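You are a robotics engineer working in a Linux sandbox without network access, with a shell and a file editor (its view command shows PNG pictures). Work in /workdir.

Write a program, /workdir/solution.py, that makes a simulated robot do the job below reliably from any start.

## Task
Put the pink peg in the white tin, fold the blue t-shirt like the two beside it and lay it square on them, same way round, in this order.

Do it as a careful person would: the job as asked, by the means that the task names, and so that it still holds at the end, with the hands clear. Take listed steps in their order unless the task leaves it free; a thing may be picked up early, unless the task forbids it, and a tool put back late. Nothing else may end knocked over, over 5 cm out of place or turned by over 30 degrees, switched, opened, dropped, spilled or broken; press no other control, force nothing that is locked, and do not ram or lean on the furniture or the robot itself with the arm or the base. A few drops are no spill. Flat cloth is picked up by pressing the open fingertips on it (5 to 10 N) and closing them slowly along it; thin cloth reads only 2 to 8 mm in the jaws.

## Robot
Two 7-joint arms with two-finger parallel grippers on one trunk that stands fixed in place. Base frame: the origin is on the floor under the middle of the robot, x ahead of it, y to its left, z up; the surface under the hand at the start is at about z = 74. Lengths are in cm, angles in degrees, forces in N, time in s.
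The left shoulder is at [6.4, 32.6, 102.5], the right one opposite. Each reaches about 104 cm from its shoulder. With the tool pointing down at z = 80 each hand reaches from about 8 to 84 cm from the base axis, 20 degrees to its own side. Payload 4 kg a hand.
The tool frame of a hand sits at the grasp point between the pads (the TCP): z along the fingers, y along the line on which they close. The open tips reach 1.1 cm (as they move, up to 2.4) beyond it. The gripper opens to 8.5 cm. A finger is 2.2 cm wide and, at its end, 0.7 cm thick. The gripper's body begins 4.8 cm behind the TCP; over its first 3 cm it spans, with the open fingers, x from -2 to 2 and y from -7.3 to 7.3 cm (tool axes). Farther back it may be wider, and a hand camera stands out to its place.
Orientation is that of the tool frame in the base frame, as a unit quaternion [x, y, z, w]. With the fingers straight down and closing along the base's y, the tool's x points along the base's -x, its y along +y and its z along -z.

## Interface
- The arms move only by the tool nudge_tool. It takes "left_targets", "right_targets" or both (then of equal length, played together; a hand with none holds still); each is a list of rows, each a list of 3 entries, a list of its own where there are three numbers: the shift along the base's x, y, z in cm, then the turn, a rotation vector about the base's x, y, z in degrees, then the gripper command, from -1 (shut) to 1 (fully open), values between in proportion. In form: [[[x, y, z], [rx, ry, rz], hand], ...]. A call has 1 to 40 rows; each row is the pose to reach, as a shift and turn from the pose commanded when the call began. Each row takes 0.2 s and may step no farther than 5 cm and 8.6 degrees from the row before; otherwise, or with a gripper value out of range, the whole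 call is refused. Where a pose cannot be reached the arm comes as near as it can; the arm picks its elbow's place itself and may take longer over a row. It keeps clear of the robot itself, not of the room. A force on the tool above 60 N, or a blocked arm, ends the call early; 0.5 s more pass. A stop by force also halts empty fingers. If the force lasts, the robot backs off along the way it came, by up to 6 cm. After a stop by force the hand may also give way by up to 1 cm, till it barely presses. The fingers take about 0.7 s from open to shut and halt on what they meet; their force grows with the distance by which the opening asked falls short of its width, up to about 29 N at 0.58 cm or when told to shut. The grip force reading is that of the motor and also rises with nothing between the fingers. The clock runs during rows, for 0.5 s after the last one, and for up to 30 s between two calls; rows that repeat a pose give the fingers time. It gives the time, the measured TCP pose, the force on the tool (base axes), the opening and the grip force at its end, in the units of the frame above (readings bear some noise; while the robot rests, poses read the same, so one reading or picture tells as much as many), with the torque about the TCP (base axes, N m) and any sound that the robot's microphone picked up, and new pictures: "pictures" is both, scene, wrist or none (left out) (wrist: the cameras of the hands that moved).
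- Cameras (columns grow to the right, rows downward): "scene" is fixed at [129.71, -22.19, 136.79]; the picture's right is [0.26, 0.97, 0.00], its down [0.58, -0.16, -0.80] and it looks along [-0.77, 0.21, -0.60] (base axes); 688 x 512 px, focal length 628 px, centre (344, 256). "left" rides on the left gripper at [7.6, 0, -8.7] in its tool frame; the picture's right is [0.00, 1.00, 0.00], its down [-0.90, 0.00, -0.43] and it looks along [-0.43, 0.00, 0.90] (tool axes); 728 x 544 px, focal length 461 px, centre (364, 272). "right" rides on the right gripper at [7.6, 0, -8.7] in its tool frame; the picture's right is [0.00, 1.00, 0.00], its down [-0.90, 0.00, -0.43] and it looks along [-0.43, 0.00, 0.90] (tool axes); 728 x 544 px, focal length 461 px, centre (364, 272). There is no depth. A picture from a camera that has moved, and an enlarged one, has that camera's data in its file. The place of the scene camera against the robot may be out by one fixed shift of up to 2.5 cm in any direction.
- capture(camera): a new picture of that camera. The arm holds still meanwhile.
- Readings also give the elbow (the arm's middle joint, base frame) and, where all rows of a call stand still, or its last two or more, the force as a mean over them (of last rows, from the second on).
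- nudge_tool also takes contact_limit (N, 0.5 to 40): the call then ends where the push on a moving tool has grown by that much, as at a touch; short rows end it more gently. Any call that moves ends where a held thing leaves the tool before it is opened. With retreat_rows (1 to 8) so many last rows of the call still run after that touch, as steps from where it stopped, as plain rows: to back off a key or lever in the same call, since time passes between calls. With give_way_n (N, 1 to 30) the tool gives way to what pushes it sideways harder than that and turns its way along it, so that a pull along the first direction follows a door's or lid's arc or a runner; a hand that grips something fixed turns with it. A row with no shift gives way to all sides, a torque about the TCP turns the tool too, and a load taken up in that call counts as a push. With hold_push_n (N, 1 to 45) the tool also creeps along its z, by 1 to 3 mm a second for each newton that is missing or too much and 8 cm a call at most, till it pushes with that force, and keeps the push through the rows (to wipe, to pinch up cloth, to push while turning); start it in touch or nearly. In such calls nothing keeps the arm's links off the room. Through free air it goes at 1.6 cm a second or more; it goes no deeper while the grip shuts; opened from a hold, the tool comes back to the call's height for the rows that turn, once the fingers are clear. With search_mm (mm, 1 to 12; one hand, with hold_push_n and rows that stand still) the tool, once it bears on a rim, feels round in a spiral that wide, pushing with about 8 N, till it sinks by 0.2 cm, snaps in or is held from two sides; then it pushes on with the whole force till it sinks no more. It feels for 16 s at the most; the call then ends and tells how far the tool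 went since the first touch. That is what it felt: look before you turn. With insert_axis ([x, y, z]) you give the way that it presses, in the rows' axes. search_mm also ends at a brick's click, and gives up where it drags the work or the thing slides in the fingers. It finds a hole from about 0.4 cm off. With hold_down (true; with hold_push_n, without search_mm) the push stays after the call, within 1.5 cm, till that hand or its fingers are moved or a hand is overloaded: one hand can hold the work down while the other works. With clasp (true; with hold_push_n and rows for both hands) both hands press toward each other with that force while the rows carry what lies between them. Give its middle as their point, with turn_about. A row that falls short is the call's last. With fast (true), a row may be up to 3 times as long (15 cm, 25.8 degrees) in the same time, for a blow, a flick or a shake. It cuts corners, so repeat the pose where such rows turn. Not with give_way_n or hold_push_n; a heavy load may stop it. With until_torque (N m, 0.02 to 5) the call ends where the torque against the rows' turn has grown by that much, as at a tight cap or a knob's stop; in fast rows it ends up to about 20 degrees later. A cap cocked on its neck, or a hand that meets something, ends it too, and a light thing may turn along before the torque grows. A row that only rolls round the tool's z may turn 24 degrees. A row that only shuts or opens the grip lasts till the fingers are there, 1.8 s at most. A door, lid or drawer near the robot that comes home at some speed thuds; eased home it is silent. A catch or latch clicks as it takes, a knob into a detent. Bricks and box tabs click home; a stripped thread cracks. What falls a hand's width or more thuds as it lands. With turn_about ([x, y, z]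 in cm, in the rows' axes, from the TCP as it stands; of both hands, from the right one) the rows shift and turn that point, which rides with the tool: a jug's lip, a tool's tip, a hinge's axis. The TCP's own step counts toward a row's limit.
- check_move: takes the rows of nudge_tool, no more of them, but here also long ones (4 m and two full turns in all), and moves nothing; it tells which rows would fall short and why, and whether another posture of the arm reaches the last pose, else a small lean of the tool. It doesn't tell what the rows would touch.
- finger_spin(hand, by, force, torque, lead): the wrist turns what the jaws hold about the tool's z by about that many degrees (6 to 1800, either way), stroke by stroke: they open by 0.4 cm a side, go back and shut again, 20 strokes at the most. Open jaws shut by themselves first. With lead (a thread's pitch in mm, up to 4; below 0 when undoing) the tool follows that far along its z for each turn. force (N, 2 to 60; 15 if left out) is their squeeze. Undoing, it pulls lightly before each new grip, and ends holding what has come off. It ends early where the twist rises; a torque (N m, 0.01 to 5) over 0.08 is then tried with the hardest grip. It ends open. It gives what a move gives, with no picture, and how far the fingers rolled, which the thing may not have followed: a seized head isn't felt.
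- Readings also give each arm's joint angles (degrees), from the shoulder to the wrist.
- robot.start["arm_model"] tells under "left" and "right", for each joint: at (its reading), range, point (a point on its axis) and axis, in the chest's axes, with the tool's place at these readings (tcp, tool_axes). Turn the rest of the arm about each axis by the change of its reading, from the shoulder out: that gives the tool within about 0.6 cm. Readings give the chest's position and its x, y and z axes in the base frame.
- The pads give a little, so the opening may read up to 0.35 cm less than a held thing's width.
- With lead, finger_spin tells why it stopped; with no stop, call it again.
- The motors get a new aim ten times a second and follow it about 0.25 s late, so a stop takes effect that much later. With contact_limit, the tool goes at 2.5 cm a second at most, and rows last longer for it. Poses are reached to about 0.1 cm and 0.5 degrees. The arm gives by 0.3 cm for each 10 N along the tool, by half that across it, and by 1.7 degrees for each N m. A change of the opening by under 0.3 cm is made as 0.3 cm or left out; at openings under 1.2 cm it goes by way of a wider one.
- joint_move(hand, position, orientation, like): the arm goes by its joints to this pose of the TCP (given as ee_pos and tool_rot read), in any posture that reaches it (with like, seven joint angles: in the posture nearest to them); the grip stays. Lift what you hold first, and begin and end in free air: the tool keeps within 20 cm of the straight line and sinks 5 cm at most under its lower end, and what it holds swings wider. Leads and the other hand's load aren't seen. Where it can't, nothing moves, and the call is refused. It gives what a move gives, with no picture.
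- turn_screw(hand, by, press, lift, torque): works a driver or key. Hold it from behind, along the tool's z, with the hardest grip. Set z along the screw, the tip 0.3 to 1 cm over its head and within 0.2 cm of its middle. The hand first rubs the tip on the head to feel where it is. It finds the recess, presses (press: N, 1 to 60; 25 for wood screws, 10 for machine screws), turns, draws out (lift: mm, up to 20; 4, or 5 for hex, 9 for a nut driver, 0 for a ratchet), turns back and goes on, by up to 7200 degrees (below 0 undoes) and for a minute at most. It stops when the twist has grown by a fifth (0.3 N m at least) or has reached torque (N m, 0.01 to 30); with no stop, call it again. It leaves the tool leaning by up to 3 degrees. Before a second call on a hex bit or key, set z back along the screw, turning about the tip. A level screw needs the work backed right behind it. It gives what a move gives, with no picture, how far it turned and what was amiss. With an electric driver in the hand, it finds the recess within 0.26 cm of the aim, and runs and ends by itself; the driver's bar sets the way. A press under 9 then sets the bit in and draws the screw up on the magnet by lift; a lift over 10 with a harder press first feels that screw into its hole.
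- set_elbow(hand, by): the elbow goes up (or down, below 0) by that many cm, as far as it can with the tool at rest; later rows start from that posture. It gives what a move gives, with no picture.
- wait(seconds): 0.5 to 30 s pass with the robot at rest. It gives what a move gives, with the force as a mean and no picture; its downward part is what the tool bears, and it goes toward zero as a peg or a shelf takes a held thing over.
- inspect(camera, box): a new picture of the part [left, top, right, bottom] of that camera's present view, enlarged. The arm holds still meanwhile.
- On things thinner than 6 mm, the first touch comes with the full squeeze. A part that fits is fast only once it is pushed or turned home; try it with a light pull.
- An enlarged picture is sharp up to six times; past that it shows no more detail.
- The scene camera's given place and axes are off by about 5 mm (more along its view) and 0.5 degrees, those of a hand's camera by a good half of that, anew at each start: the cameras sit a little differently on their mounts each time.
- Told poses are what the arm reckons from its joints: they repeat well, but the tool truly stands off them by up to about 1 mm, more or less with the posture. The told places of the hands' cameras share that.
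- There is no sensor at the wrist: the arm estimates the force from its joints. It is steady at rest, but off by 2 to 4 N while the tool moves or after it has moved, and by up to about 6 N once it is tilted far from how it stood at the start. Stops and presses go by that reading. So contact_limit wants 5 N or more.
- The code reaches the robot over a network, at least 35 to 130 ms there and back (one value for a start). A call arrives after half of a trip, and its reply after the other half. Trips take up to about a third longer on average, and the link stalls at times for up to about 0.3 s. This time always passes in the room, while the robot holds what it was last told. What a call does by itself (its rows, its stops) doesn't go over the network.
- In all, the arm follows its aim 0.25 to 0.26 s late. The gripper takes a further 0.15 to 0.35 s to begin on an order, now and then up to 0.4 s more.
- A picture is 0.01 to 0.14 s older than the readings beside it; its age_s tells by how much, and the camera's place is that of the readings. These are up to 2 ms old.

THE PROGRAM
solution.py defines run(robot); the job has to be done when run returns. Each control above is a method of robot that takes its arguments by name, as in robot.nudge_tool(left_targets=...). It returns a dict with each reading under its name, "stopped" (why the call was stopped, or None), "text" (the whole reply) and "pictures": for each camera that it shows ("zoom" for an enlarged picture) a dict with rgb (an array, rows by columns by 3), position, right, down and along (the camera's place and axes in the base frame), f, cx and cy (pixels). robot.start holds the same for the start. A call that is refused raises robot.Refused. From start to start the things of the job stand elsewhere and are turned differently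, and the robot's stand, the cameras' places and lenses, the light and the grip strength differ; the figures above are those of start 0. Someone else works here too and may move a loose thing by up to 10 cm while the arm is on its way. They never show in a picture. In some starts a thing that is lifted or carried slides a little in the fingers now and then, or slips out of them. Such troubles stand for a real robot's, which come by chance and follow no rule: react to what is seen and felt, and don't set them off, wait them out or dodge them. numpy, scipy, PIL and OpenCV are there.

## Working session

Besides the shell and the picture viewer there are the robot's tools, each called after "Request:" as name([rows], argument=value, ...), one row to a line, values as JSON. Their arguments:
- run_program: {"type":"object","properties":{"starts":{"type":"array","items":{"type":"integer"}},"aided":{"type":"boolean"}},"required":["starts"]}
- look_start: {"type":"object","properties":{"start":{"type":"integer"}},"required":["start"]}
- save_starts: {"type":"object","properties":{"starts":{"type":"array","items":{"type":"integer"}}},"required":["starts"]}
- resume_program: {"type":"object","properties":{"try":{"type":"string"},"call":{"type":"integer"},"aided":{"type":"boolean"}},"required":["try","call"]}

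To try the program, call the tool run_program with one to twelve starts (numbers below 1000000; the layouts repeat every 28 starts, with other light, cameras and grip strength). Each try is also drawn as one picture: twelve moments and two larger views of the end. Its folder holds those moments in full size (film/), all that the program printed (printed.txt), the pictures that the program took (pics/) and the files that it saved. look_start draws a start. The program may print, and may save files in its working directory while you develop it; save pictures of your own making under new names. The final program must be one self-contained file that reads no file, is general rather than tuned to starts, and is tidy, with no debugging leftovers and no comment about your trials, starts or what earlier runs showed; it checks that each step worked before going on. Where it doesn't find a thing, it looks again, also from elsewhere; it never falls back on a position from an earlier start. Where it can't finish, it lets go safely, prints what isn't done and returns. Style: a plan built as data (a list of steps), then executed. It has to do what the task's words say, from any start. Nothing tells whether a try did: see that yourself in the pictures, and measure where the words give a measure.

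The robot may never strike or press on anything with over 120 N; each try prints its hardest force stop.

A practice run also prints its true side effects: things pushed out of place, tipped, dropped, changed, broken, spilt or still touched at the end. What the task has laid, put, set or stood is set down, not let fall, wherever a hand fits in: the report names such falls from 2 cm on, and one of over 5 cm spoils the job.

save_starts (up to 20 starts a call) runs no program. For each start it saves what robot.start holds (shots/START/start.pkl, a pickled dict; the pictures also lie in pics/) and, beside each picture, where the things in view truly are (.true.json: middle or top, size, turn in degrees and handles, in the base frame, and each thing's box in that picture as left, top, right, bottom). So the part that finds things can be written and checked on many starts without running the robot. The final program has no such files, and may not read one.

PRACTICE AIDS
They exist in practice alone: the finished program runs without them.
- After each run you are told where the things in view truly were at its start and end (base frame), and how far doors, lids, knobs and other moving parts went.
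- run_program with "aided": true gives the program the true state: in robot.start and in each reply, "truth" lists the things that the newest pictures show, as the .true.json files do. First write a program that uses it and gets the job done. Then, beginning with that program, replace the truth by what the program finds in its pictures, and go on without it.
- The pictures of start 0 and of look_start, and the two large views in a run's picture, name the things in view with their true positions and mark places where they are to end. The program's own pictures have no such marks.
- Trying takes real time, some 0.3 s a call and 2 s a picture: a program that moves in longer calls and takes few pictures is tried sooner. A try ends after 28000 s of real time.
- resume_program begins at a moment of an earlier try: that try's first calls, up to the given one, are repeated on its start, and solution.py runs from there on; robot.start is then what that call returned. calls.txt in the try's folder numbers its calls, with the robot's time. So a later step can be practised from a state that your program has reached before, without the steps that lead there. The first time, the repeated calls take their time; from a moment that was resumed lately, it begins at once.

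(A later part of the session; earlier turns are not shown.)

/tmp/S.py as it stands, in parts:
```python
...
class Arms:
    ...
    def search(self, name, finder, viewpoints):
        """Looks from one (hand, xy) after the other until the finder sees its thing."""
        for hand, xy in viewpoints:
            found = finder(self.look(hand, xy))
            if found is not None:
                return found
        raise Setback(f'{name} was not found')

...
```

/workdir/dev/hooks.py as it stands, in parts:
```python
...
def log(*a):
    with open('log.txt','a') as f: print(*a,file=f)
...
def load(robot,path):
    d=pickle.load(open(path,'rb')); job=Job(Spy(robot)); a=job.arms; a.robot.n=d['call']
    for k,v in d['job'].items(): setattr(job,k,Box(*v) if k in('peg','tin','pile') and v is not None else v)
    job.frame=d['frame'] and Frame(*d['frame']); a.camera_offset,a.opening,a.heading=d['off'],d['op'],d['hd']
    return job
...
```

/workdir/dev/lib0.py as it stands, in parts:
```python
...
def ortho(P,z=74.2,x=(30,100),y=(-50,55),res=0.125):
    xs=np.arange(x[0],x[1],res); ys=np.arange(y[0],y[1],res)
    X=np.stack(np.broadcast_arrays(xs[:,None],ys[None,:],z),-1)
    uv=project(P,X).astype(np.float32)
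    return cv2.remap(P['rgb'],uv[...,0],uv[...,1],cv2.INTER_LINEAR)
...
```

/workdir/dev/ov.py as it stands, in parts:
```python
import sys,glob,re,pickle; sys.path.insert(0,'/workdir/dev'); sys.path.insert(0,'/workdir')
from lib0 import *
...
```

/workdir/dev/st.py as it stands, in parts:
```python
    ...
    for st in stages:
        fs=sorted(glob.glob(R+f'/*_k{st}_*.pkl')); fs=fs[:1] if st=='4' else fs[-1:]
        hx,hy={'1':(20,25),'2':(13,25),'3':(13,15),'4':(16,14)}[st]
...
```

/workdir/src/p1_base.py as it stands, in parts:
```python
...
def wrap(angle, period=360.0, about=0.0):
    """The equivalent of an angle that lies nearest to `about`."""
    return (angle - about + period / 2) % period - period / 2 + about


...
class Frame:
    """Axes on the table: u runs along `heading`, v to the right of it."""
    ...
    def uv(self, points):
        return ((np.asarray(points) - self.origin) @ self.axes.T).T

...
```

Request:
run_program(starts=[86,87,92,94,96,98,102,103,104,105,107,108], aided=true)

```text
start 86: the program ran to its end; ended at 272 s after 139 calls; force stops 0; side effects: none; picture: runs/024_start86/film.png
truly, at the start (base frame, cm): pink peg middle [65.0, 33.4, 74.7], turned -32.0 degrees; pelota tin top [77.2, -29.5, 74.4], turned -90.0 degrees; blue t-shirt middle [68.9, 7.6, 75.0], its own corners (two of the hem, then the upper outer ends) [[61.0, 20.1, 74.2], [52.1, -0.8, 74.2], [76.5, -14.5, 74.3], [67.9, 25.8, 74.1]], the middle of its top edge [85.3, 10.4, 74.2], 58% lying open; folded red t-shirt middle [55.6, -27.5, 77.1], turned -86.0 degrees; folded yellow t-shirt middle [56.8, -26.8, 75.0], turned -88.0 degrees; white tin middle [77.2, -29.5, 75.5], turned -90.0 degrees; wing nut middle [48.5, 51.3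, 75.2], turned -90.0 degrees; wing nut middle [54.0, 51.3, 75.2], turned -90.0 degrees; wing nut middle [59.5, 51.3, 75.2], turned -90.0 degrees; buffer middle [42.9, 51.7, 74.6], turned -90.0 degrees
truly, at the end (base frame, cm): pink peg middle [76.9, -29.3, 75.1], turned 88.0 degrees; pelota tin top [77.2, -29.5, 74.4], turned -90.0 degrees; blue t-shirt middle [54.3, -27.4, 79.4], its own corners (two of the hem, then the upper outer ends) [[63.8, -22.4, 78.6], [62.8, -27.9, 78.8], [55.0, -24.6, 79.1], [53.8, -19.5, 79.1]], the middle of its top edge [64.9, -27.1, 78.3], 26% lying open; wing nut middle [48.5, 51.3, 75.2], turned -90.0 degrees; wing nut middle [54.0, 51.3, 75.2], turned -90.0 degrees; buffer middle [42.9, 51.7, 74.6], turned -90.0 degrees; buffer middle [37.7, 51.7, 74.6], turned -90.0 degrees; wing nut middle [59.5, 51.3, 75.2], turned -90.0 degrees; buffer middle [32.5, 51.7, 74.6], turned -90.0 degrees; folded red t-shirt middle [55.6, -27.5, 77.1], turned -86.0 degrees; folded yellow t-shirt middle [56.8, -26.8, 75.0], turned -88.0 degrees
Setback: the fingers did not close on the peg
Done: the peg is in the tin and the folded t-shirt lies on the pile.

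start 87: the program ran to its end; ended at 268 s after 134 calls; force stops 0; side effects: none; picture: runs/024_start87/film.png
truly, at the start (base frame, cm): pink peg middle [52.5, 28.1, 74.7], turned -41.0 degrees; pelota tin top [77.2, -29.5, 74.4], turned -90.0 degrees; blue t-shirt middle [68.5, 10.0, 75.0], its own corners (two of the hem, then the upper outer ends) [[60.7, 22.5, 74.2], [51.7, 1.7, 74.2], [75.9, -12.2, 74.3], [67.7, 28.1, 74.1]], the middle of its top edge [84.9, 12.7, 74.2], 58% lying open; folded red t-shirt middle [55.1, -28.2, 77.1], turned -91.0 degrees; folded yellow t-shirt middle [56.1, -28.0, 75.0], turned -94.0 degrees; wing nut middle [48.5, 51.3, 75.2], turned -90.0 degrees; wing nut middle [54.0, 51.3, 75.2], turned -90.0 degrees; buffer middle [42.9, 51.7, 74.6], turned -90.0 degrees; wing nut middle [59.5, 51.3, 75.2], turned -90.0 degrees; buffer middle [37.7, 51.7, 74.6], turned -90.0 degrees
truly, at the end (base frame, cm): pink peg middle [77.2, -29.6, 75.1], turned 91.0 degrees; pelota tin top [77.2, -29.5, 74.4], turned -90.0 degrees; blue t-shirt middle [54.1, -28.5, 79.4], its own corners (two of the hem, then the upper outer ends) [[61.9, -27.1, 79.2], [61.3, -31.2, 78.8], [55.2, -24.0, 81.0], [56.6, -31.6, 79.8]], the middle of its top edge [64.7, -27.6, 78.3], 27% lying open; wing nut middle [48.5, 51.3, 75.2], turned -90.0 degrees; wing nut middle [54.0, 51.3, 75.2], turned -90.0 degrees; buffer middle [42.9, 51.7, 74.6], turned -90.0 degrees; buffer middle [37.7, 51.7, 74.6], turned -90.0 degrees; wing nut middle [59.5, 51.3, 75.2], turned -90.0 degrees; buffer middle [32.5, 51.7, 74.6], turned -90.0 degrees; bearing ring middle [37.5, 64.0, 75.0], turned -90.0 degrees; folded red t-shirt middle [55.1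, -28.2, 77.1], turned -91.0 degrees; drum head middle [57.5, 65.0, 75.1], turned -90.0 degrees; folded yellow t-shirt middle [56.1, -28.0, 75.0], turned -94.0 degrees
Done: the peg is in the tin and the folded t-shirt lies on the pile.

start 92: the program ran to its end; ended at 274 s after 134 calls; force stops 0; side effects: none; picture: runs/024_start92/film.png
truly, at the start (base frame, cm): pink peg middle [51.4, 27.6, 74.7], turned 28.0 degrees; pelota tin top [77.2, -29.5, 74.4], turned -90.0 degrees; blue t-shirt middle [66.3, 7.9, 75.0], its own corners (two of the hem, then the upper outer ends) [[59.5, 20.9, 74.2], [49.0, 0.8, 74.2], [72.1, -14.8, 74.3], [66.9, 26.0, 74.1]], the middle of its top edge [83.0, 9.4, 74.2], 58% lying open; folded red t-shirt middle [56.9, -30.0, 77.1], turned -88.0 degrees; folded yellow t-shirt middle [57.9, -29.5, 75.0], turned -90.0 degrees; wing nut middle [48.5, 51.3, 75.2], turned -90.0 degrees; wing nut middle [54.0, 51.3, 75.2], turned -90.0 degrees; buffer middle [42.9, 51.7, 74.6], turned -90.0 degrees; white tin middle [77.2, -29.5, 75.5], turned -90.0 degrees; wing nut middle [59.5, 51.3, 75.2], turned -90.0 degrees; buffer middle [37.7, 51.7, 74.6], turned -90.0 degrees; buffer middle [32.5, 51.7, 74.6], turned -90.0 degrees
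truly, at the end (base frame, cm): pink peg middle [77.1, -29.5, 75.1], turned 92.0 degrees; pelota tin top [77.2, -29.5, 74.4], turned -90.0 degrees; blue t-shirt middle [56.4, -29.7, 79.4], its own corners (two of the hem, then the upper outer ends) [[64.8, -25.8, 78.8], [65.1, -30.5, 78.8], [56.8, -25.2, 80.9], [57.2, -24.3, 79.1]], the middle of its top edge [66.6, -30.3, 78.5], 25% lying open; wing nut middle [48.5, 51.3, 75.2], turned -90.0 degrees; wing nut middle [54.0, 51.3, 75.2], turned -90.0 degrees; buffer middle [42.9, 51.7, 74.6], turned -90.0 degrees; buffer middle [37.7, 51.7, 74.6], turned -90.0 degrees; wing nut middle [59.5, 51.3, 75.2], turned -90.0 degrees; buffer middle [32.5, 51.7, 74.6], turned -90.0 degrees; bearing ring middle [37.5, 64.0, 75.0], turned -90.0 degrees; folded red t-shirt middle [56.9, -30.0, 77.1], turned -88.0 degrees; folded yellow t-shirt middle [57.9, -29.5, 75.0], turned -90.0 degrees
Done: the peg is in the tin and the folded t-shirt lies on the pile.

start 94: the program ran to its end; ended at 293 s after 146 calls; force stops 0; side effects: none; picture: runs/024_start94/film.png
truly, at the start (base frame, cm): pink peg middle [49.7, 26.2, 74.7], turned 93.0 degrees; pelota tin top [77.2, -29.5, 74.4], turned -90.0 degrees; blue t-shirt middle [59.8, 6.2, 75.0], its own corners (two of the hem, then the upper outer ends) [[51.5, 18.4, 74.2], [43.3, -2.7, 74.2], [68.1, -15.7, 74.3], [58.3, 24.3, 74.1]], the middle of its top edge [76.1, 9.5, 74.2], 58% lying open; folded red t-shirt middle [56.0, -31.0, 77.1], turned -77.0 degrees; folded yellow t-shirt middle [57.0, -29.7, 75.0], turned -80.0 degrees; white tin middle [77.2, -29.5, 75.5], turned -90.0 degrees; wing nut middle [48.5, 51.3, 75.2], turned -90.0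 degrees; wing nut middle [54.0, 51.3, 75.2], turned -90.0 degrees; buffer middle [42.9, 51.7, 74.6], turned -90.0 degrees; buffer middle [37.7, 51.7, 74.6], turned -90.0 degrees; wing nut middle [59.5, 51.3, 75.2], turned -90.0 degrees; buffer middle [32.5, 51.7, 74.6], turned -90.0 degrees
truly, at the end (base frame, cm): pink peg middle [76.8, -29.4, 75.1], turned -92.0 degrees; pelota tin top [77.2, -29.5, 74.4], turned -90.0 degrees; blue t-shirt middle [54.6, -31.3, 79.4], its own corners (two of the hem, then the upper outer ends) [[63.1, -28.5, 79.5], [62.8, -30.8, 78.8], [55.1, -26.7, 80.8], [50.6, -24.1, 78.3]], the middle of its top edge [64.5, -28.4, 78.6], 25% lying open; wing nut middle [48.5, 51.3, 75.2], turned -90.0 degrees; wing nut middle [54.0, 51.3, 75.2], turned -90.0 degrees; buffer middle [42.9, 51.7, 74.6], turned -90.0 degrees; buffer middle [37.7, 51.7, 74.6], turned -90.0 degrees; buffer middle [32.5, 51.7, 74.6], turned -90.0 degrees; bearing ring middle [37.5, 64.0, 75.0], turned -90.0 degrees; folded red t-shirt middle [56.0, -30.9, 77.1], turned -77.0 degrees; folded yellow t-shirt middle [57.0, -29.7, 75.0], turned -80.0 degrees
Done: the peg is in the tin and the folded t-shirt lies on the pile.

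start 96: the program ran to its end; ended at 254 s after 125 calls; force stops 0; side effects: none; picture: runs/024_start96/film.png
truly, at the start (base frame, cm): pink peg middle [62.4, 43.1, 74.7], turned -47.0 degrees; pelota tin top [72.2, -24.5, 74.4], turned -90.0 degrees; blue t-shirt middle [60.3, 14.1, 75.0], its own corners (two of the hem, then the upper outer ends) [[52.9, 26.8, 74.2], [43.3, 6.3, 74.2], [67.2, -8.3, 74.3], [60.0, 32.3, 74.1]], the middle of its top edge [76.9, 16.4, 74.2], 58% lying open; folded red t-shirt middle [51.5, -26.8, 77.1], turned -89.0 degrees; wing nut middle [49.0, 56.3, 75.2], turned -90.0 degrees; wing nut middle [54.5, 56.3, 75.2], turned -90.0 degrees; folded yellow t-shirt middle [52.5, -26.5, 75.0], turned -92.0 degrees; wing nut middle [43.5, 56.3, 75.2], turned -90.0 degrees; buffer middle [37.9, 56.7, 74.6], turned -90.0 degrees; buffer middle [32.7, 56.7, 74.6], turned -90.0 degrees; buffer middle [27.5, 56.7, 74.6], turned -90.0 degrees; white tin middle [72.2, -24.5, 75.5], turned -90.0 degrees; drum head middle [52.5, 70.0, 75.1], turned -90.0 degrees
truly, at the end (base frame, cm): pink peg middle [71.9, -24.3, 75.1], turned 90.0 degrees; pelota tin top [72.2, -24.5, 74.4], turned -90.0 degrees; blue t-shirt middle [50.4, -26.4, 79.4], its own corners (two of the hem, then the upper outer ends) [[59.6, -24.5, 78.8], [58.5, -27.2, 79.0], [51.7, -20.4, 80.3], [51.7, -20.9, 79.0]], the middle of its top edge [60.4, -26.2, 78.6], 25% lying open; wing nut middle [49.0, 56.3, 75.2], turned -90.0 degrees; wing nut middle [43.5, 56.3, 75.2], turned -90.0 degrees; wing nut middle [54.5, 56.3, 75.2], turned -90.0 degrees; buffer middle [37.9, 56.7, 74.6], turned -90.0 degrees; buffer middle [32.7, 56.7, 74.6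], turned -90.0 degrees; buffer middle [27.5, 56.7, 74.6], turned -90.0 degrees; folded red t-shirt middle [51.5, -26.8, 77.1], turned -89.0 degrees; folded yellow t-shirt middle [52.5, -26.5, 75.0], turned -92.0 degrees
Done: the peg is in the tin and the folded t-shirt lies on the pile.

start 98: the program ran to its end; ended at 270 s after 132 calls; force stops 0; side effects: none; picture: runs/024_start98/film.png
truly, at the start (base frame, cm): pink peg middle [45.7, 21.8, 74.7], turned 33.0 degrees; pelota tin top [72.2, -34.5, 74.4], turned -90.0 degrees; blue t-shirt middle [64.6, 3.8, 75.0], its own corners (two of the hem, then the upper outer ends) [[56.2, 15.9, 74.2], [48.2, -5.3, 74.2], [73.1, -18.1, 74.3], [62.9, 21.9, 74.1]], the middle of its top edge [80.9, 7.3, 74.2], 58% lying open; folded red t-shirt middle [48.9, -30.5, 77.1], turned -89.0 degrees; folded yellow t-shirt middle [49.9, -30.1, 75.0], turned -91.0 degrees; white tin middle [72.2, -34.5, 75.5], turned -90.0 degrees
truly, at the end (base frame, cm): pink peg middle [72.3, -35.0, 75.1], turned 91.0 degrees; pelota tin top [72.2, -34.5, 74.4], turned -90.0 degrees; blue t-shirt middle [48.3, -30.3, 79.4], its own corners (two of the hem, then the upper outer ends) [[58.7, -26.5, 79.3], [57.9, -31.7, 78.7], [51.5, -27.7, 79.3], [47.2, -24.7, 79.2]], the middle of its top edge [57.3, -29.7, 79.2], 26% lying open; wing nut middle [49.0, 46.3, 75.2], turned -90.0 degrees; wing nut middle [43.5, 46.3, 75.2], turned -90.0 degrees; wing nut middle [54.5, 46.3, 75.2], turned -90.0 degrees; buffer middle [37.9, 46.7, 74.6], turned -90.0 degrees; buffer middle [32.7, 46.7, 74.6], turned -90.0 degrees; buffer middle [27.5, 46.7, 74.6], turned -90.0 degrees; drum head middle [52.5, 60.0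, 75.1], turned -90.0 degrees; bearing ring middle [32.5, 59.0, 75.0], turned -90.0 degrees; folded red t-shirt middle [48.9, -30.5, 77.1], turned -89.0 degrees; folded yellow t-shirt middle [49.9, -30.1, 75.0], turned -91.0 degrees
Done: the peg is in the tin and the folded t-shirt lies on the pile.

start 102: the program ran to its end; ended at 270 s after 125 calls; force stops 0; side effects: none; picture: runs/024_start102/film.png
truly, at the start (base frame, cm): pink peg middle [51.7, 45.9, 74.7], turned -88.0 degrees; pelota tin top [72.2, -19.5, 74.4], turned -90.0 degrees; blue t-shirt middle [57.3, 22.0, 75.0], its own corners (two of the hem, then the upper outer ends) [[47.9, 33.4, 74.2], [41.7, 11.6, 74.2], [67.6, 0.9, 74.3], [54.1, 39.9, 74.1]], the middle of its top edge [73.3, 26.8, 74.2], 58% lying open; folded red t-shirt middle [50.4, -20.0, 77.1], turned -90.0 degrees; folded yellow t-shirt middle [51.4, -19.8, 75.0], turned -93.0 degrees; white tin middle [72.2, -19.5, 75.5], turned -90.0 degrees; wing nut middle [43.5, 61.3, 75.2], turned -90.0 degrees; wing nut middle [49.0, 61.3, 75.2], turned -90.0 degrees
truly, at the end (base frame, cm): pink peg middle [72.2, -19.4, 75.1], turned -90.0 degrees; pelota tin top [72.2, -19.5, 74.4], turned -90.0 degrees; blue t-shirt middle [49.6, -19.7, 79.4], its own corners (two of the hem, then the upper outer ends) [[56.5, -18.4, 79.5], [57.2, -21.8, 78.7], [50.0, -14.2, 80.4], [52.0, -21.9, 78.9]], the middle of its top edge [59.6, -19.7, 78.3], 26% lying open; wing nut middle [49.0, 61.3, 75.2], turned -90.0 degrees; wing nut middle [43.5, 61.3, 75.2], turned -90.0 degrees; wing nut middle [54.5, 61.3, 75.2], turned -90.0 degrees; buffer middle [37.9, 61.7, 74.6], turned -90.0 degrees; buffer middle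 [32.7, 61.7, 74.6], turned -90.0 degrees; folded red t-shirt middle [50.4, -20.0, 77.1], turned -90.0 degrees; buffer middle [27.5, 61.7, 74.6], turned -90.0 degrees; folded yellow t-shirt middle [51.4, -19.8, 75.0], turned -93.0 degrees
Done: the peg is in the tin and the folded t-shirt lies on the pile.

start 103: the program ran to its end; ended at 265 s after 125 calls; force stops 0; side effects: none; picture: runs/024_start103/film.png
truly, at the start (base frame, cm): pink peg middle [53.1, 23.4, 74.7], turned 76.0 degrees; pelota tin top [77.2, -34.5, 74.4], turned -90.0 degrees; blue t-shirt middle [62.3, 1.9, 75.0], its own corners (two of the hem, then the upper outer ends) [[54.7, 14.5, 74.2], [45.4, -6.1, 74.2], [69.4, -20.4, 74.3], [61.8, 20.1, 74.1]], the middle of its top edge [78.8, 4.4, 74.2], 58% lying open; wing nut middle [48.5, 46.3, 75.2], turned -90.0 degrees; wing nut middle [54.0, 46.3, 75.2], turned -90.0 degrees; buffer middle [42.9, 46.7, 74.6], turned -90.0 degrees; wing nut middle [59.5, 46.3, 75.2], turned -90.0 degrees; folded red t-shirt middle [56.0, -38.0, 77.1], turned -90.0 degrees; folded yellow t-shirt middle [57.0, -37.7, 75.0], turned -93.0 degrees
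truly, at the end (base frame, cm): pink peg middle [77.2, -35.1, 75.1], turned 91.0 degrees; pelota tin top [77.2, -34.5, 74.4], turned -90.0 degrees; blue t-shirt middle [54.3, -37.8, 79.4], its own corners (two of the hem, then the upper outer ends) [[64.3, -34.5, 78.8], [61.1, -37.9, 78.7], [52.5, -36.4, 80.5], [55.1, -31.9, 79.1]], the middle of its top edge [64.7, -38.4, 78.3], 26% lying open; wing nut middle [48.5, 46.3, 75.2], turned -90.0 degrees; buffer middle [42.9, 46.7, 74.6], turned -90.0 degrees; folded red t-shirt middle [56.0, -37.9, 77.1], turned -90.0 degrees; folded yellow t-shirt middle [57.0, -37.6, 75.0], turned -92.0 degrees
Done: the peg is in the tin and the folded t-shirt lies on the pile.

start 104: the program ran to its end; ended at 270 s after 132 calls; force stops 0; side effects: none; picture: runs/024_start104/film.png
truly, at the start (base frame, cm): pink peg middle [43.8, 41.9, 74.7], turned 113.0 degrees; pelota tin top [72.2, -24.5, 74.4], turned -90.0 degrees; blue t-shirt middle [58.8, 15.0, 75.0], its own corners (two of the hem, then the upper outer ends) [[49.5, 26.4, 74.2], [43.2, 4.6, 74.2], [69.0, -6.1, 74.3], [55.7, 32.9, 74.1]], the middle of its top edge [74.8, 19.8, 74.2], 58% lying open; folded red t-shirt middle [50.4, -24.8, 77.1], turned -95.0 degrees; folded yellow t-shirt middle [51.4, -24.9, 75.0], turned -98.0 degrees; white tin middle [72.2, -24.5, 75.5], turned -90.0 degrees; wing nut middle [49.0, 56.3, 75.2], turned -90.0 degrees; wing nut middle [43.5, 56.3, 75.2], turned -90.0 degrees; wing nut middle [54.5, 56.3, 75.2], turned -90.0 degrees; buffer middle [37.9, 56.7, 74.6], turned -90.0 degrees; buffer middle [32.7, 56.7, 74.6], turned -90.0 degrees; buffer middle [27.5, 56.7, 74.6], turned -90.0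 degrees
truly, at the end (base frame, cm): pink peg middle [72.3, -24.6, 75.1], turned -89.0 degrees; pelota tin top [72.2, -24.5, 74.4], turned -90.0 degrees; blue t-shirt middle [49.7, -24.6, 79.3], its own corners (two of the hem, then the upper outer ends) [[60.5, -20.7, 78.5], [57.1, -25.7, 79.4], [51.0, -19.2, 80.1], [51.4, -28.8, 79.1]], the middle of its top edge [59.8, -25.1, 78.3], 26% lying open; wing nut middle [49.0, 56.3, 75.2], turned -90.0 degrees; wing nut middle [43.5, 56.3, 75.2], turned -90.0 degrees; wing nut middle [54.5, 56.3, 75.2], turned -90.0 degrees; buffer middle [37.9, 56.7, 74.6], turned -90.0 degrees; buffer middle [32.7, 56.7, 74.6], turned -90.0 degrees; buffer middle [27.5, 56.7, 74.6], turned -90.0 degrees; folded red t-shirt middle [50.4, -24.8, 77.1], turned -95.0 degrees; folded yellow t-shirt middle [51.4, -24.9, 75.0], turned -98.0 degrees
Done: the peg is in the tin and the folded t-shirt lies on the pile.

start 105: the program ran to its end; ended at 288 s after 149 calls; force stops 0; side effects: none; picture: runs/024_start105/film.png
truly, at the start (base frame, cm): pink peg middle [56.2, 29.8, 74.7], turned -163.0 degrees; pelota tin top [77.2, -34.5, 74.4], turned -90.0 degrees; blue t-shirt middle [64.1, 1.5, 75.0], its own corners (two of the hem, then the upper outer ends) [[56.5, 14.1, 74.2], [47.2, -6.5, 74.2], [71.2, -20.8, 74.3], [63.5, 19.7, 74.1]], the middle of its top edge [80.6, 4.0, 74.2], 58% lying open; folded red t-shirt middle [55.3, -35.6, 77.1], turned -85.0 degrees; folded yellow t-shirt middle [56.5, -34.8, 75.0], turned -88.0 degrees; wing nut middle [48.5, 46.3, 75.2], turned -90.0 degrees; wing nut middle [54.0, 46.3, 75.2], turned -90.0 degrees; buffer middle [42.9, 46.7, 74.6], turned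 -90.0 degrees; wing nut middle [59.5, 46.3, 75.2], turned -90.0 degrees; buffer middle [37.7, 46.7, 74.6], turned -90.0 degrees; buffer middle [32.5, 46.7, 74.6], turned -90.0 degrees; white tin middle [77.2, -34.5, 75.5], turned -90.0 degrees
truly, at the end (base frame, cm): pink peg middle [76.9, -34.1, 75.1], turned -90.0 degrees; pelota tin top [77.2, -34.5, 74.4], turned -90.0 degrees; blue t-shirt middle [54.2, -35.7, 79.4], its own corners (two of the hem, then the upper outer ends) [[64.7, -29.2, 79.7], [62.2, -37.9, 78.8], [52.1, -35.6, 81.0], [53.4, -31.2, 79.5]], the middle of its top edge [63.5, -33.7, 78.9], 26% lying open; wing nut middle [48.5, 46.3, 75.2], turned -90.0 degrees; wing nut middle [54.0, 46.3, 75.2], turned -90.0 degrees; buffer middle [42.9, 46.7, 74.6], turned -90.0 degrees; buffer middle [37.7, 46.7, 74.6], turned -90.0 degrees; wing nut middle [59.5, 46.3, 75.2], turned -90.0 degrees; buffer middle [32.5, 46.7, 74.6], turned -90.0 degrees; bearing ring middle [37.5, 59.0, 75.0], turned -90.0 degrees; drum head middle [57.5, 60.0, 75.1], turned -90.0 degrees; folded red t-shirt middle [55.3, -35.6, 77.1], turned -85.0 degrees; folded yellow t-shirt middle [56.5, -34.8, 75.0], turned -88.0 degrees
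Setback: a pinch took too little cloth
Done: the peg is in the tin and the folded t-shirt lies on the pile.

start 107: the program ran to its end; ended at 252 s after 125 calls; force stops 0; side effects: none; picture: runs/024_start107/film.png
truly, at the start (base frame, cm): pink peg middle [63.1, 33.1, 74.7], turned -174.0 degrees; pelota tin top [72.2, -24.5, 74.4], turned -90.0 degrees; blue t-shirt middle [59.3, 14.9, 75.0], its own corners (two of the hem, then the upper outer ends) [[50.4, 26.7, 74.2], [43.3, 5.1, 74.2], [68.7, -6.5, 74.3], [56.8, 32.9, 74.1]], the middle of its top edge [75.4, 19.1, 74.2], 58% lying open; folded red t-shirt middle [51.5, -26.4, 77.1], turned -81.0 degrees; folded yellow t-shirt middle [52.6, -25.3, 75.0], turned -83.0 degrees; wing nut middle [54.5, 56.3, 75.2], turned -90.0 degrees; wing nut middle [49.0, 56.3, 75.2], turned -90.0 degrees; wing nut middle [43.5, 56.3, 75.2], turned -90.0 degrees; buffer middle [37.9, 56.7, 74.6], turned -90.0 degrees; buffer middle [32.7, 56.7, 74.6], turned -90.0 degrees; white tin middle [72.2, -24.5, 75.5], turned -90.0 degrees; buffer middle [27.5, 56.7, 74.6], turned -90.0 degrees; drum head middle [52.5, 70.0, 75.1], turned -90.0 degrees
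truly, at the end (base frame, cm): pink peg middle [71.7, -24.1, 75.1], turned -91.0 degrees; pelota tin top [72.2, -24.5, 74.4], turned -90.0 degrees; blue t-shirt middle [50.9, -26.6, 79.3], its own corners (two of the hem, then the upper outer ends) [[59.3, -23.2, 78.6], [58.9, -26.4, 78.8], [51.4, -20.4, 79.7], [55.5, -30.3, 79.9]], the middle of its top edge [61.0, -24.6, 78.3], 26% lying open; wing nut middle [49.0, 56.3, 75.2], turned -90.0 degrees; wing nut middle [43.5, 56.3, 75.2], turned -90.0 degrees; wing nut middle [54.5, 56.3, 75.2], turned -90.0 degrees; buffer middle [37.9, 56.7, 74.6], turned -90.0 degrees; buffer middle [32.7, 56.7, 74.6], turned -90.0 degrees; buffer middle [27.5, 56.7, 74.6], turned -90.0 degrees; folded red t-shirt middle [51.5, -26.4, 77.1], turned -81.0 degrees; folded yellow t-shirt middle [52.6, -25.3, 75.0], turned -83.0 degrees
Done: the peg is in the tin and the folded t-shirt lies on the pile.

start 108: the program ran to its end; ended at 260 s after 125 calls; force stops 0; side effects: none; picture: runs/024_start108/film.png
truly, at the start (base frame, cm): pink peg middle [51.6, 41.8, 74.7], turned 11.0 degrees; pelota tin top [72.2, -24.5, 74.4], turned -90.0 degrees; blue t-shirt middle [55.3, 13.2, 75.0], its own corners (two of the hem, then the upper outer ends) [[47.7, 25.8, 74.2], [38.4, 5.2, 74.2], [62.4, -9.1, 74.3], [54.7, 31.4, 74.1]], the middle of its top edge [71.8, 15.7, 74.2], 58% lying open; folded red t-shirt middle [49.9, -22.1, 77.1], turned -85.0 degrees; folded yellow t-shirt middle [51.1, -21.3, 75.0], turned -88.0 degrees; wing nut middle [43.5, 56.3, 75.2], turned -90.0 degrees; wing nut middle [49.0, 56.3, 75.2], turned -90.0 degrees; wing nut middle [54.5, 56.3, 75.2], turned -90.0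 degrees; buffer middle [37.9, 56.7, 74.6], turned -90.0 degrees; buffer middle [32.7, 56.7, 74.6], turned -90.0 degrees; white tin middle [72.2, -24.5, 75.5], turned -90.0 degrees
truly, at the end (base frame, cm): pink peg middle [72.2, -24.5, 75.1], turned 89.0 degrees; pelota tin top [72.2, -24.5, 74.4], turned -90.0 degrees; blue t-shirt middle [48.8, -22.0, 79.3], its own corners (two of the hem, then the upper outer ends) [[57.1, -18.1, 78.8], [56.5, -23.7, 78.7], [48.3, -16.3, 79.5], [51.3, -19.3, 78.7]], the middle of its top edge [58.9, -21.7, 79.0], 27% lying open; wing nut middle [49.0, 56.3, 75.2], turned -90.0 degrees; wing nut middle [43.5, 56.3, 75.2], turned -90.0 degrees; wing nut middle [54.5, 56.3, 75.2], turned -90.0 degrees; buffer middle [37.9, 56.7, 74.6], turned -90.0 degrees; buffer middle [32.7, 56.7, 74.6], turned -90.0 degrees; folded red t-shirt middle [49.9, -22.1, 77.1], turned -85.0 degrees; folded yellow t-shirt middle [51.1, -21.3, 75.0], turned -88.0 degrees
Done: the peg is in the tin and the folded t-shirt lies on the pile.
```

```bash
cd /workdir && python dev/sm.py 024 | grep -v 'c1 \|c2 ' | cut -c1-260; sed -i "s/fs=fs\[:1\] if st=='4' else fs\[-1:\]/fs=(sorted(glob.glob(R+'\/[01]*_c5_*.pkl')) or fs)[-1:] if st=='4' else fs[-1:]/" dev/st.py; RES=.08 python dev/st.py 024 4
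```

```text
# 86 {}
   !! p1 SETBACK Setback('the fingers did not close on the peg')
   c3 [0.43, 0.36] z78.1 width [19.5 18.6] head 103.9 v -9.8 10.5 u -1.5 20.5 
   bites 8.0 7.6 held [[2.3, 7.2], [2.3, -7.4]] c4 [0.59, 0.92] z81.7 edges [0.4 0.1 0.8 0.9] 
   
   TRUE centre [-1.3, -0.2] neck [9.3, 0.2] corners [[-10.2, -8.9], [-9.4, 9.2], [9.8, 8.5], [7.9, -9.2]] zc 79.4
# 87 {}
   c3 [0.48, 0.35] z77.9 width [17.8 19. ] head 100.4 v -9.8 9.6 u -3.4 19.4 
   bites 7.7 8.0 held [[0.7, 6.5], [0.7, -6.4]] c4 [0.7, 0.83] z81.5 edges [ 0.6 1.4 -0.1 3. ] 
   slide [-5.6 1.9] [ 0. -1.9] edges [0.6 1.1 0.7 1.5] 
   TRUE centre [-0.9, 1.0] neck [9.7, -0.3] corners [[-11.4, -7.1], [-8.8, 11.5], [11.7, 7.1], [8.5, -9.1]] zc 79.4
# 92 {}
   c3 [0.48, 0.32] z78.0 width [18.1 19.2] head 103.0 v -9.7 9.9 u -1.4 20.3 
   bites 7.8 6.5 held [[1.3, 6.6], [1.3, -7.0]] c4 [0.72, 0.76] z81.3 edges [-0.8 0.3 -0. 1.7] 
   slide [-5.5 0.9] [ 0. -0.9] edges [-0.6 0.2 0.5 0.5] 
   TRUE centre [-0.4, 0.2] neck [9.7, 0.9] corners [[-9.4, -9.0], [-9.1, 10.3], [10.3, 8.1], [9.4, -8.5]] zc 79.3
# 94 {}
   c3 [0.4, 0.29] z77.7 width [17.1 19.6] head 97.9 v -10.2 9.6 u -2.5 19.7 
   bites 8.0 5.9 held [[1.3, 6.0], [1.3, -6.7]] c4 [0.85, 0.72] z81.5 edges [ 0.1 -0. -0.6 2.3] 
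   slide [-6. 1.6] [ 0. -1.6] edges [-0.1 -0.2 -0.4 1.4] slide [-6.1 1.1] [ 0. -1.1] edges [-0.1 -0.3 -0.3 1.1] slide [-6.1 0.8] [ 0. -0.8] edges [-0.1 -0.4 -0.2 0.9] 
   TRUE centre [-1.3, 0.7] neck [9.0, -0.4] corners [[-9.9, -7.8], [-9.9, 10.6], [8.7, 8.9], [8.4, -8.6]] zc 79.4
# 96 {}
   c3 [0.24, 0.33] z78.3 width [17.4 18.3] head 99.5 v -9.4 9.6 u -1.6 20.1 
   bites 6.3 6.8 held [[1.4, 6.7], [1.4, -6.6]] c4 [0.75, 0.69] z81.4 edges [ 0. -0.4 0.8 0.6] 
   
   TRUE centre [-1.1, -0.4] neck [8.9, -0.4] corners [[-10.2, -8.8], [-10.0, 9.4], [9.0, 8.5], [8.8, -8.9]] zc 79.4
# 98 {}
   c3 [0.32, 0.41] z78.3 width [18.6 19.1] head 101.7 v -9.7 9.7 u -0.7 20.6 
   bites 8.0 6.9 held [[1.9, 6.8], [1.9, -7.1]] c4 [0.56, 0.88] z81.5 edges [-1.2 0.7 0.4 1. ] 
   slide [1. 0.] [-1. 0.] edges [-0.1 -0.2 0.4 1.1] 
   TRUE centre [0.3, -0.2] neck [9.4, -0.5] corners [[-8.7, -9.4], [-8.6, 9.7], [9.5, 9.4], [10.5, -7.7]] zc 79.4
# 102 {}
   c3 [0.32, 0.35] z77.4 width [17.5 19.2] head 100.4 v -9.7 9.7 u -3.3 19.3 
   bites 8.0 8.0 held [[0.6, 6.2], [0.6, -6.2]] c4 [0.73, 0.89] z81.5 edges [-0.3 0.8 0.9 0.7] 
   
   TRUE centre [-0.8, -0.3] neck [9.2, -0.3] corners [[-10.2, 9.0], [9.9, 7.4], [10.6, -8.8], [-9.3, -9.8]] zc 79.4
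# 103 {}
   c3 [0.45, 0.4] z78.6 width [18.1 18.8] head 103.7 v -9.6 9.7 u -2.3 19.9 
   bites 8.0 6.1 held [[1.6, 6.6], [1.6, -7.1]] c4 [0.77, 0.72] z81.5 edges [ 0.6 -0.5 1. 0.9] 
   
   TRUE centre [-1.7, -0.1] neck [8.7, 0.5] corners [[-9.9, -9.7], [-11.4, 9.2], [8.7, 7.4], [8.3, -9.2]] zc 79.4
# 104 {}
   c3 [0.39, 0.43] z78.1 width [17.9 19.1] head 103.0 v -9.7 9.7 u -2.4 19.8 
   bites 8.0 7.5 held [[1.1, 6.5], [1.1, -6.6]] c4 [1.05, 0.7] z81.4 edges [-0.1 0.2 1.7 0. ] 
   slide [-5.9 -0.8] [0. 0.8] edges [-0.3 0.3 1. 0.8] 
   TRUE centre [-0.7, -0.5] neck [9.6, -0.6] corners [[-10.4, 8.7], [8.9, 8.0], [9.4, -9.5], [-8.8, -10.7]] zc 79.3
# 105 {}
   c3 [0.43, 0.29] z80.3 width [18.2 18.8] head 103.1 v -10.0 9.8 u -1.5 20.2 
   !! c4 SETBACK Setback('a pinch took too little cloth')
   !! k4 CHECK FAILED k4
   bites 8.0 5.1 held [[1.5, 6.6], [1.5, -7.5]] c4 [0.87, 0.35] z78.7 edges [ -5.3 5.4 34. -29.8] z78.7 
   bites 6.2 5.3 held [[1.7, 6.7], [1.7, -7.0]] c4 [0.93, 0.75] z81.6 edges [-0.2 -0.4 0.4 1.8] 
   slide [-6.1 0.8] [ 0. -0.8] edges [-0.2 -0.4 0.7 1.2] 
   TRUE centre [-1.0, 0.3] neck [8.3, -1.1] corners [[-9.7, -9.3], [-9.6, 10.7], [9.9, 8.0], [9.4, -8.4]] zc 79.4
# 107 {}
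   c3 [0.32, 0.32] z78.1 width [17.7 18.6] head 102.9 v -9.5 9.6 u -2.0 20.2 
   bites 7.7 6.5 held [[1.3, 6.4], [1.3, -6.8]] c4 [0.83, 0.8] z81.1 edges [-0.4 0.5 0.3 0.9] 
   
   TRUE centre [-0.6, 0.1] neck [9.7, -0.3] corners [[-9.8, -8.8], [-9.8, 9.9], [10.1, 7.9], [8.6, -9.7]] zc 79.3
# 108 {}
   c3 [0.28, 0.39] z77.8 width [18.3 19. ] head 102.5 v -9.6 9.8 u -1.8 20.3 
   bites 6.1 7.3 held [[1.4, 7.3], [1.4, -6.9]] c4 [0.73, 0.81] z81.1 edges [0.1 0. 1. 0.9] 
   
   TRUE centre [-1.1, -0.2] neck [9.0, 0.4] corners [[-10.3, -9.8], [-9.9, 9.7], [9.2, 8.7], [9.1, -9.0]] zc 79.3
```

View /workdir/view/a.png

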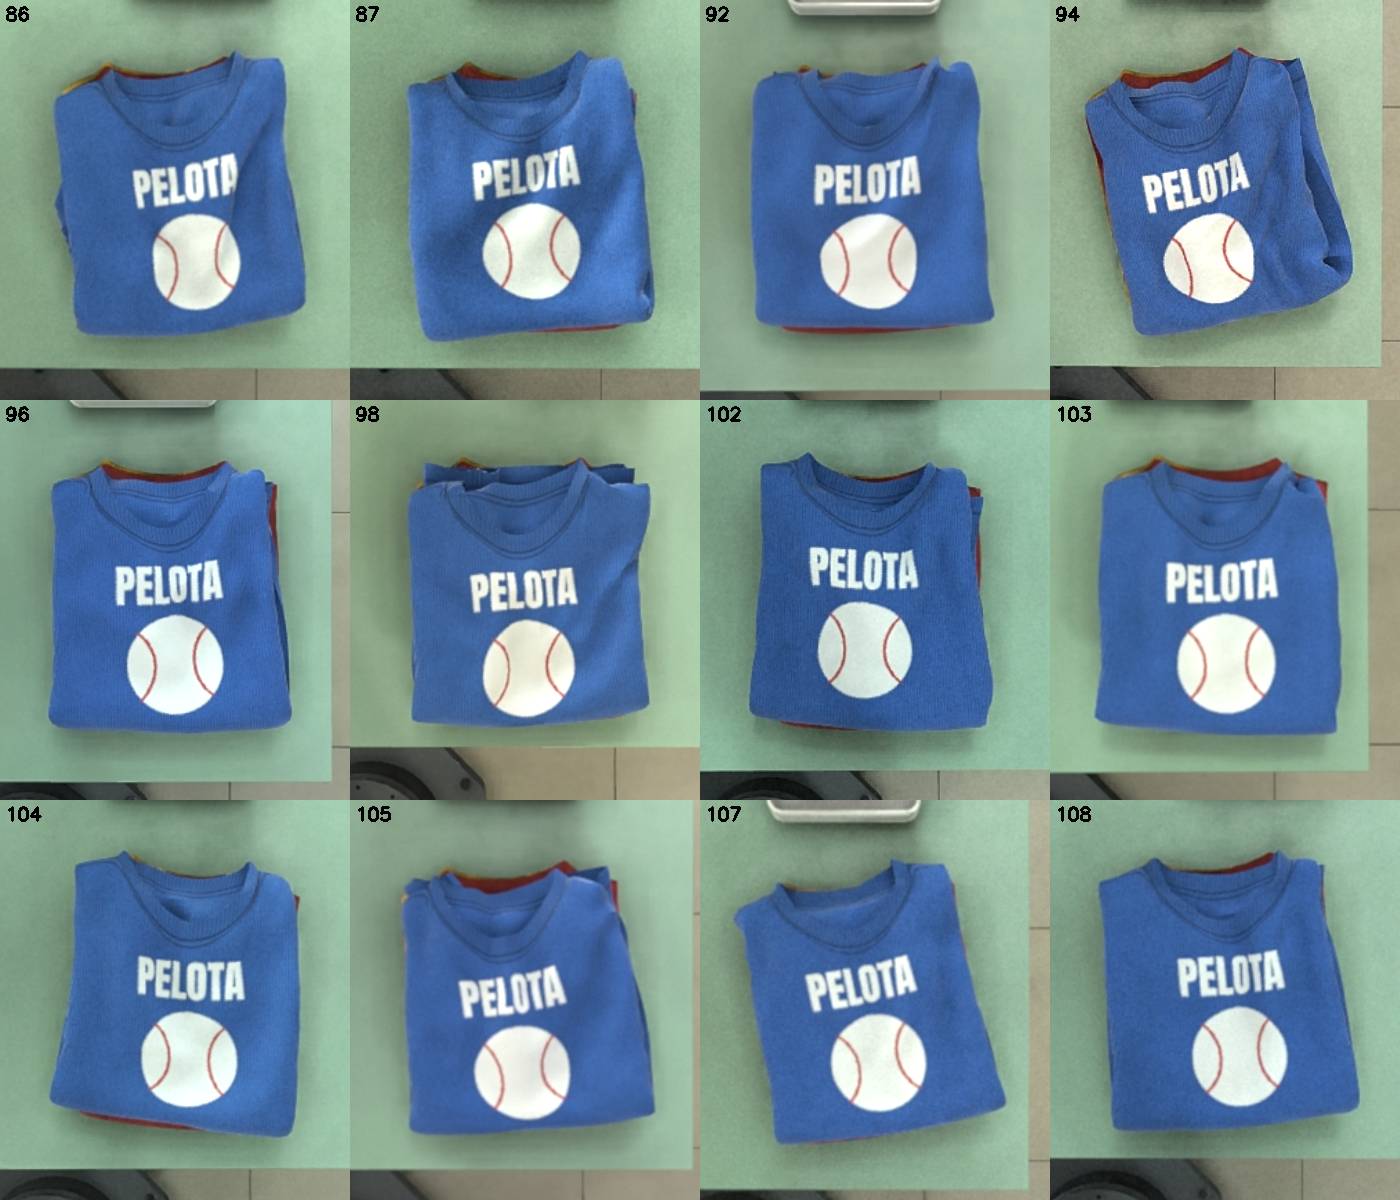

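```bash
cd /workdir && cat > dev/rot.py <<'E'
import sys,glob,re,pickle; sys.path.insert(0,'/workdir')
import numpy as np, solution as S
rows=[]
for R in sorted(sum([glob.glob(f'/workdir/runs/{r}_start*') for r in sys.argv[1:]],[])):
    k3=pickle.load(open(R+'/state_k3.pkl','rb')); k4=pickle.load(open(R+'/state_k4.pkl','rb')); L=open(R+'/log.txt').read()
    if 'SETBACK' in L[L.find('== c4'):]: continue
    T=pickle.load(open(R+'/truth.pkl','rb')); r=T['folded red t-shirt']
    t=eval(re.search(r"truth (\{.*)",L[L.find('== k4'):]).group(1))
    pf=S.Frame(r['centre'][:2],r['yaw']+90); c=pf.uv(np.array(t['corners'])[:,:2]).T
    FL,FR,CR,CL=[c[np.argmax(c@d)] for d in((-1,-1),(-1,1),(1,1),(1,-1))]
    ends=np.degrees(np.arctan2((FR-FL+CR-CL)[0],(FR-FL+CR-CL)[1])); sides=-np.degrees(np.arctan2((CR-FR+CL-FL)[1],(CR-FR+CL-FL)[0]))
    fr=S.Frame(*k3['frame']); u,v=fr.uv(k3['job']['shirt'])
    m=(u>u.max()-4)&(abs(v)<6); fold=np.degrees(np.arctan(np.polyfit(v[m],u[m],1)[0]))
    e=[u[abs(v-s*7.3)<.5].min() for s in(1,-1)]
    b=[float(x) for x in re.findall(r'M4 bites (.*)',L)[0].split()]
    w=re.search(r'SETBACK',L); perr=S.wrap(k4['job']['pile'][1]-r['yaw']-90)
    h2=pickle.load(open(R+'/state_k2.pkl','rb'))['frame'][1]
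    rows.append([int(R.split('start')[1]),ends,sides,fold,e[0]-e[1],b[1]-b[0],fr.heading-h2,perr,(FL[1]+FR[1])/2,(CL[1]+CR[1])/2])
A=np.array(rows); np.set_printoptions(precision=1,suppress=True,linewidth=200)
print('start ends sides fold dEnd dBite dHead pileErr vF vC'); print(A); print(A.mean(0),A.std(0)); np.set_printoptions(precision=2); print(np.corrcoef(A[:,1:].T))
E
python dev/rot.py 021 024
```

```text
start ends sides fold dEnd dBite dHead pileErr vF vC
[[ 34.    7.3   5.5   0.7  -0.1  -0.3  -0.4   0.5   0.9  -0.9]
 [ 39.   -0.2   2.2  -5.3  -1.   -2.9   2.6   1.2   0.7  -0. ]
 [ 41.   -3.1  -3.2  -1.9  -0.6  -2.2   1.8  -0.7  -1.3  -0.3]
 [ 45.    0.3   1.4  -0.4  -0.5  -1.7   0.9   0.5   0.2  -0.2]
 [ 56.   -0.6  -2.1   0.3   0.8   1.1   1.7  -0.   -1.   -0.3]
 [ 57.   -0.2   0.6  -0.   -0.2  -1.2  -0.4   0.8  -0.1  -0.3]
 [ 60.    5.4   3.2   0.5   0.7   2.1  -1.7   0.1   0.1  -1. ]
 [ 61.    6.5   5.8  -0.2   1.3   3.2   0.4   0.6   0.8  -1.2]
 [ 63.   -3.8  -2.1  -1.9  -1.2  -3.1   0.9  -0.9  -1.5  -0.9]
 [ 65.   -0.   -0.1  -0.5  -0.1  -0.4   0.   -0.   -0.8  -0.7]
 [ 71.   -2.4   0.9  -1.3  -0.4  -2.1   1.4   0.9  -0.8  -1.1]
 [ 72.   -1.7   0.3  -3.4  -1.2  -2.6   2.2   1.2   0.   -0.1]
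 [102.   -2.6   0.9  -2.4  -0.4   0.   -0.2   0.   -0.4  -0.7]
 [103.   -1.8   1.9  -2.8  -1.   -1.9   0.9   0.2  -0.2  -0.9]
 [104.   -3.3  -0.7  -0.8  -0.2  -0.5   0.8   0.4  -1.   -0.8]
 [107.    2.4   4.2  -2.5  -0.4  -1.2   0.8   1.    0.5  -0.9]
 [108.    0.7   0.2  -1.5   0.3   1.2   0.1   0.8  -0.1  -0.2]
 [ 86.    4.5   1.4  -1.5  -0.2  -0.4   1.7  -0.    0.1  -0.3]
 [ 87.    9.5   8.9   1.    0.7   0.3  -2.2  -0.    2.2  -1. ]
 [ 92.    2.    2.5  -0.7  -0.4  -1.3   1.    0.1   0.6  -0.2]
 [ 94.    0.5   4.    1.5  -0.4  -2.1  -3.3   0.2   1.4   0.1]
 [ 96.    0.8   1.7  -2.2   0.1   0.5  -1.6   0.2   0.3  -0.2]
 [ 98.   -1.3  -2.1  -0.1  -0.2  -1.1   0.3   0.2   0.1   0.8]]
[75.7  0.8  1.5 -1.1 -0.2 -0.7  0.3  0.3  0.  -0.5] [23.5  3.5  2.8  1.5  0.6  1.6  1.4  0.5  0.9  0.5]
[[ 1.    0.84  0.46  0.64  0.57 -0.42  0.1   0.75 -0.33]
 [ 0.84  1.    0.28  0.39  0.33 -0.5   0.29  0.87 -0.44]
 [ 0.46  0.28  1.    0.62  0.44 -0.64 -0.3   0.27 -0.09]
 [ 0.64  0.39  0.62  1.    0.93 -0.41 -0.04  0.28 -0.29]
 [ 0.57  0.33  0.44  0.93  1.   -0.36 -0.02  0.19 -0.33]
 [-0.42 -0.5  -0.64 -0.41 -0.36  1.    0.18 -0.51  0.09]
 [ 0.1   0.29 -0.3  -0.04 -0.02  0.18  1.    0.35  0.08]
 [ 0.75  0.87  0.27  0.28  0.19 -0.51  0.35  1.    0.06]
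 [-0.33 -0.44 -0.09 -0.29 -0.33  0.09  0.08  0.06  1.  ]]
```

```bash
cd /workdir && cat > dev/crop.py <<'E'
import sys,pickle,json; sys.path.insert(0,'/workdir/dev')
from lib0 import *
ims=[]
for f in sys.argv[2:]:
    if f.endswith('.pkl'): P=pickle.load(open(f,'rb'))
    else: P={'rgb':cv2.imread(f)[...,::-1].copy(),**{k:np.array(v) for k,v in json.load(open(f[:-3]+'json')).items()}}
    o=ortho(P,79).astype(int); m=(o[...,2]>o[...,0]*1.5+5)&(o[...,2]>o[...,1]*1.2)
    m=cv2.morphologyEx(m.astype(np.uint8),cv2.MORPH_OPEN,np.ones((7,7))); r,c=np.nonzero(m)
    cx,cy=(round(30+(r.min()+r.max())/16),round(-50+(c.min()+c.max())/16))
    im=ortho(P,79,x=(cx-15,cx+15),y=(cy-14,cy+14),res=.08); im=np.clip(im*(190/np.percentile(im,90)),0,255).astype(np.uint8)[::-1,::-1][:375,:350].copy()
    cv2.putText(im,f.split('start')[-1][:16],(5,20),0,.6,(0,0,0),2); ims.append(im)
n=int(sys.argv[1])
while len(ims)%n: ims.append(ims[0]*0)
cv2.imwrite('/workdir/view/a.png',np.vstack([np.hstack(ims[i:i+n]) for i in range(0,len(ims),n)])[...,::-1])
E
python dev/crop.py 4 $(ls runs/024_start94/[01]*_{k4,c5}_*.pkl | sort) $(ls runs/024_start87/[01]*_{k4,c5}_*.pkl| sort) $(ls runs/024_start98/[01]*_{k4,c5}_*.pkl| sort) $(ls runs/024_start92/[01]*_{k4,c5}_*.pkl| sort) $(ls runs/024_start104/[01]*_{k4,c5}_*.pkl| sort)
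```

```text
(no output)
```

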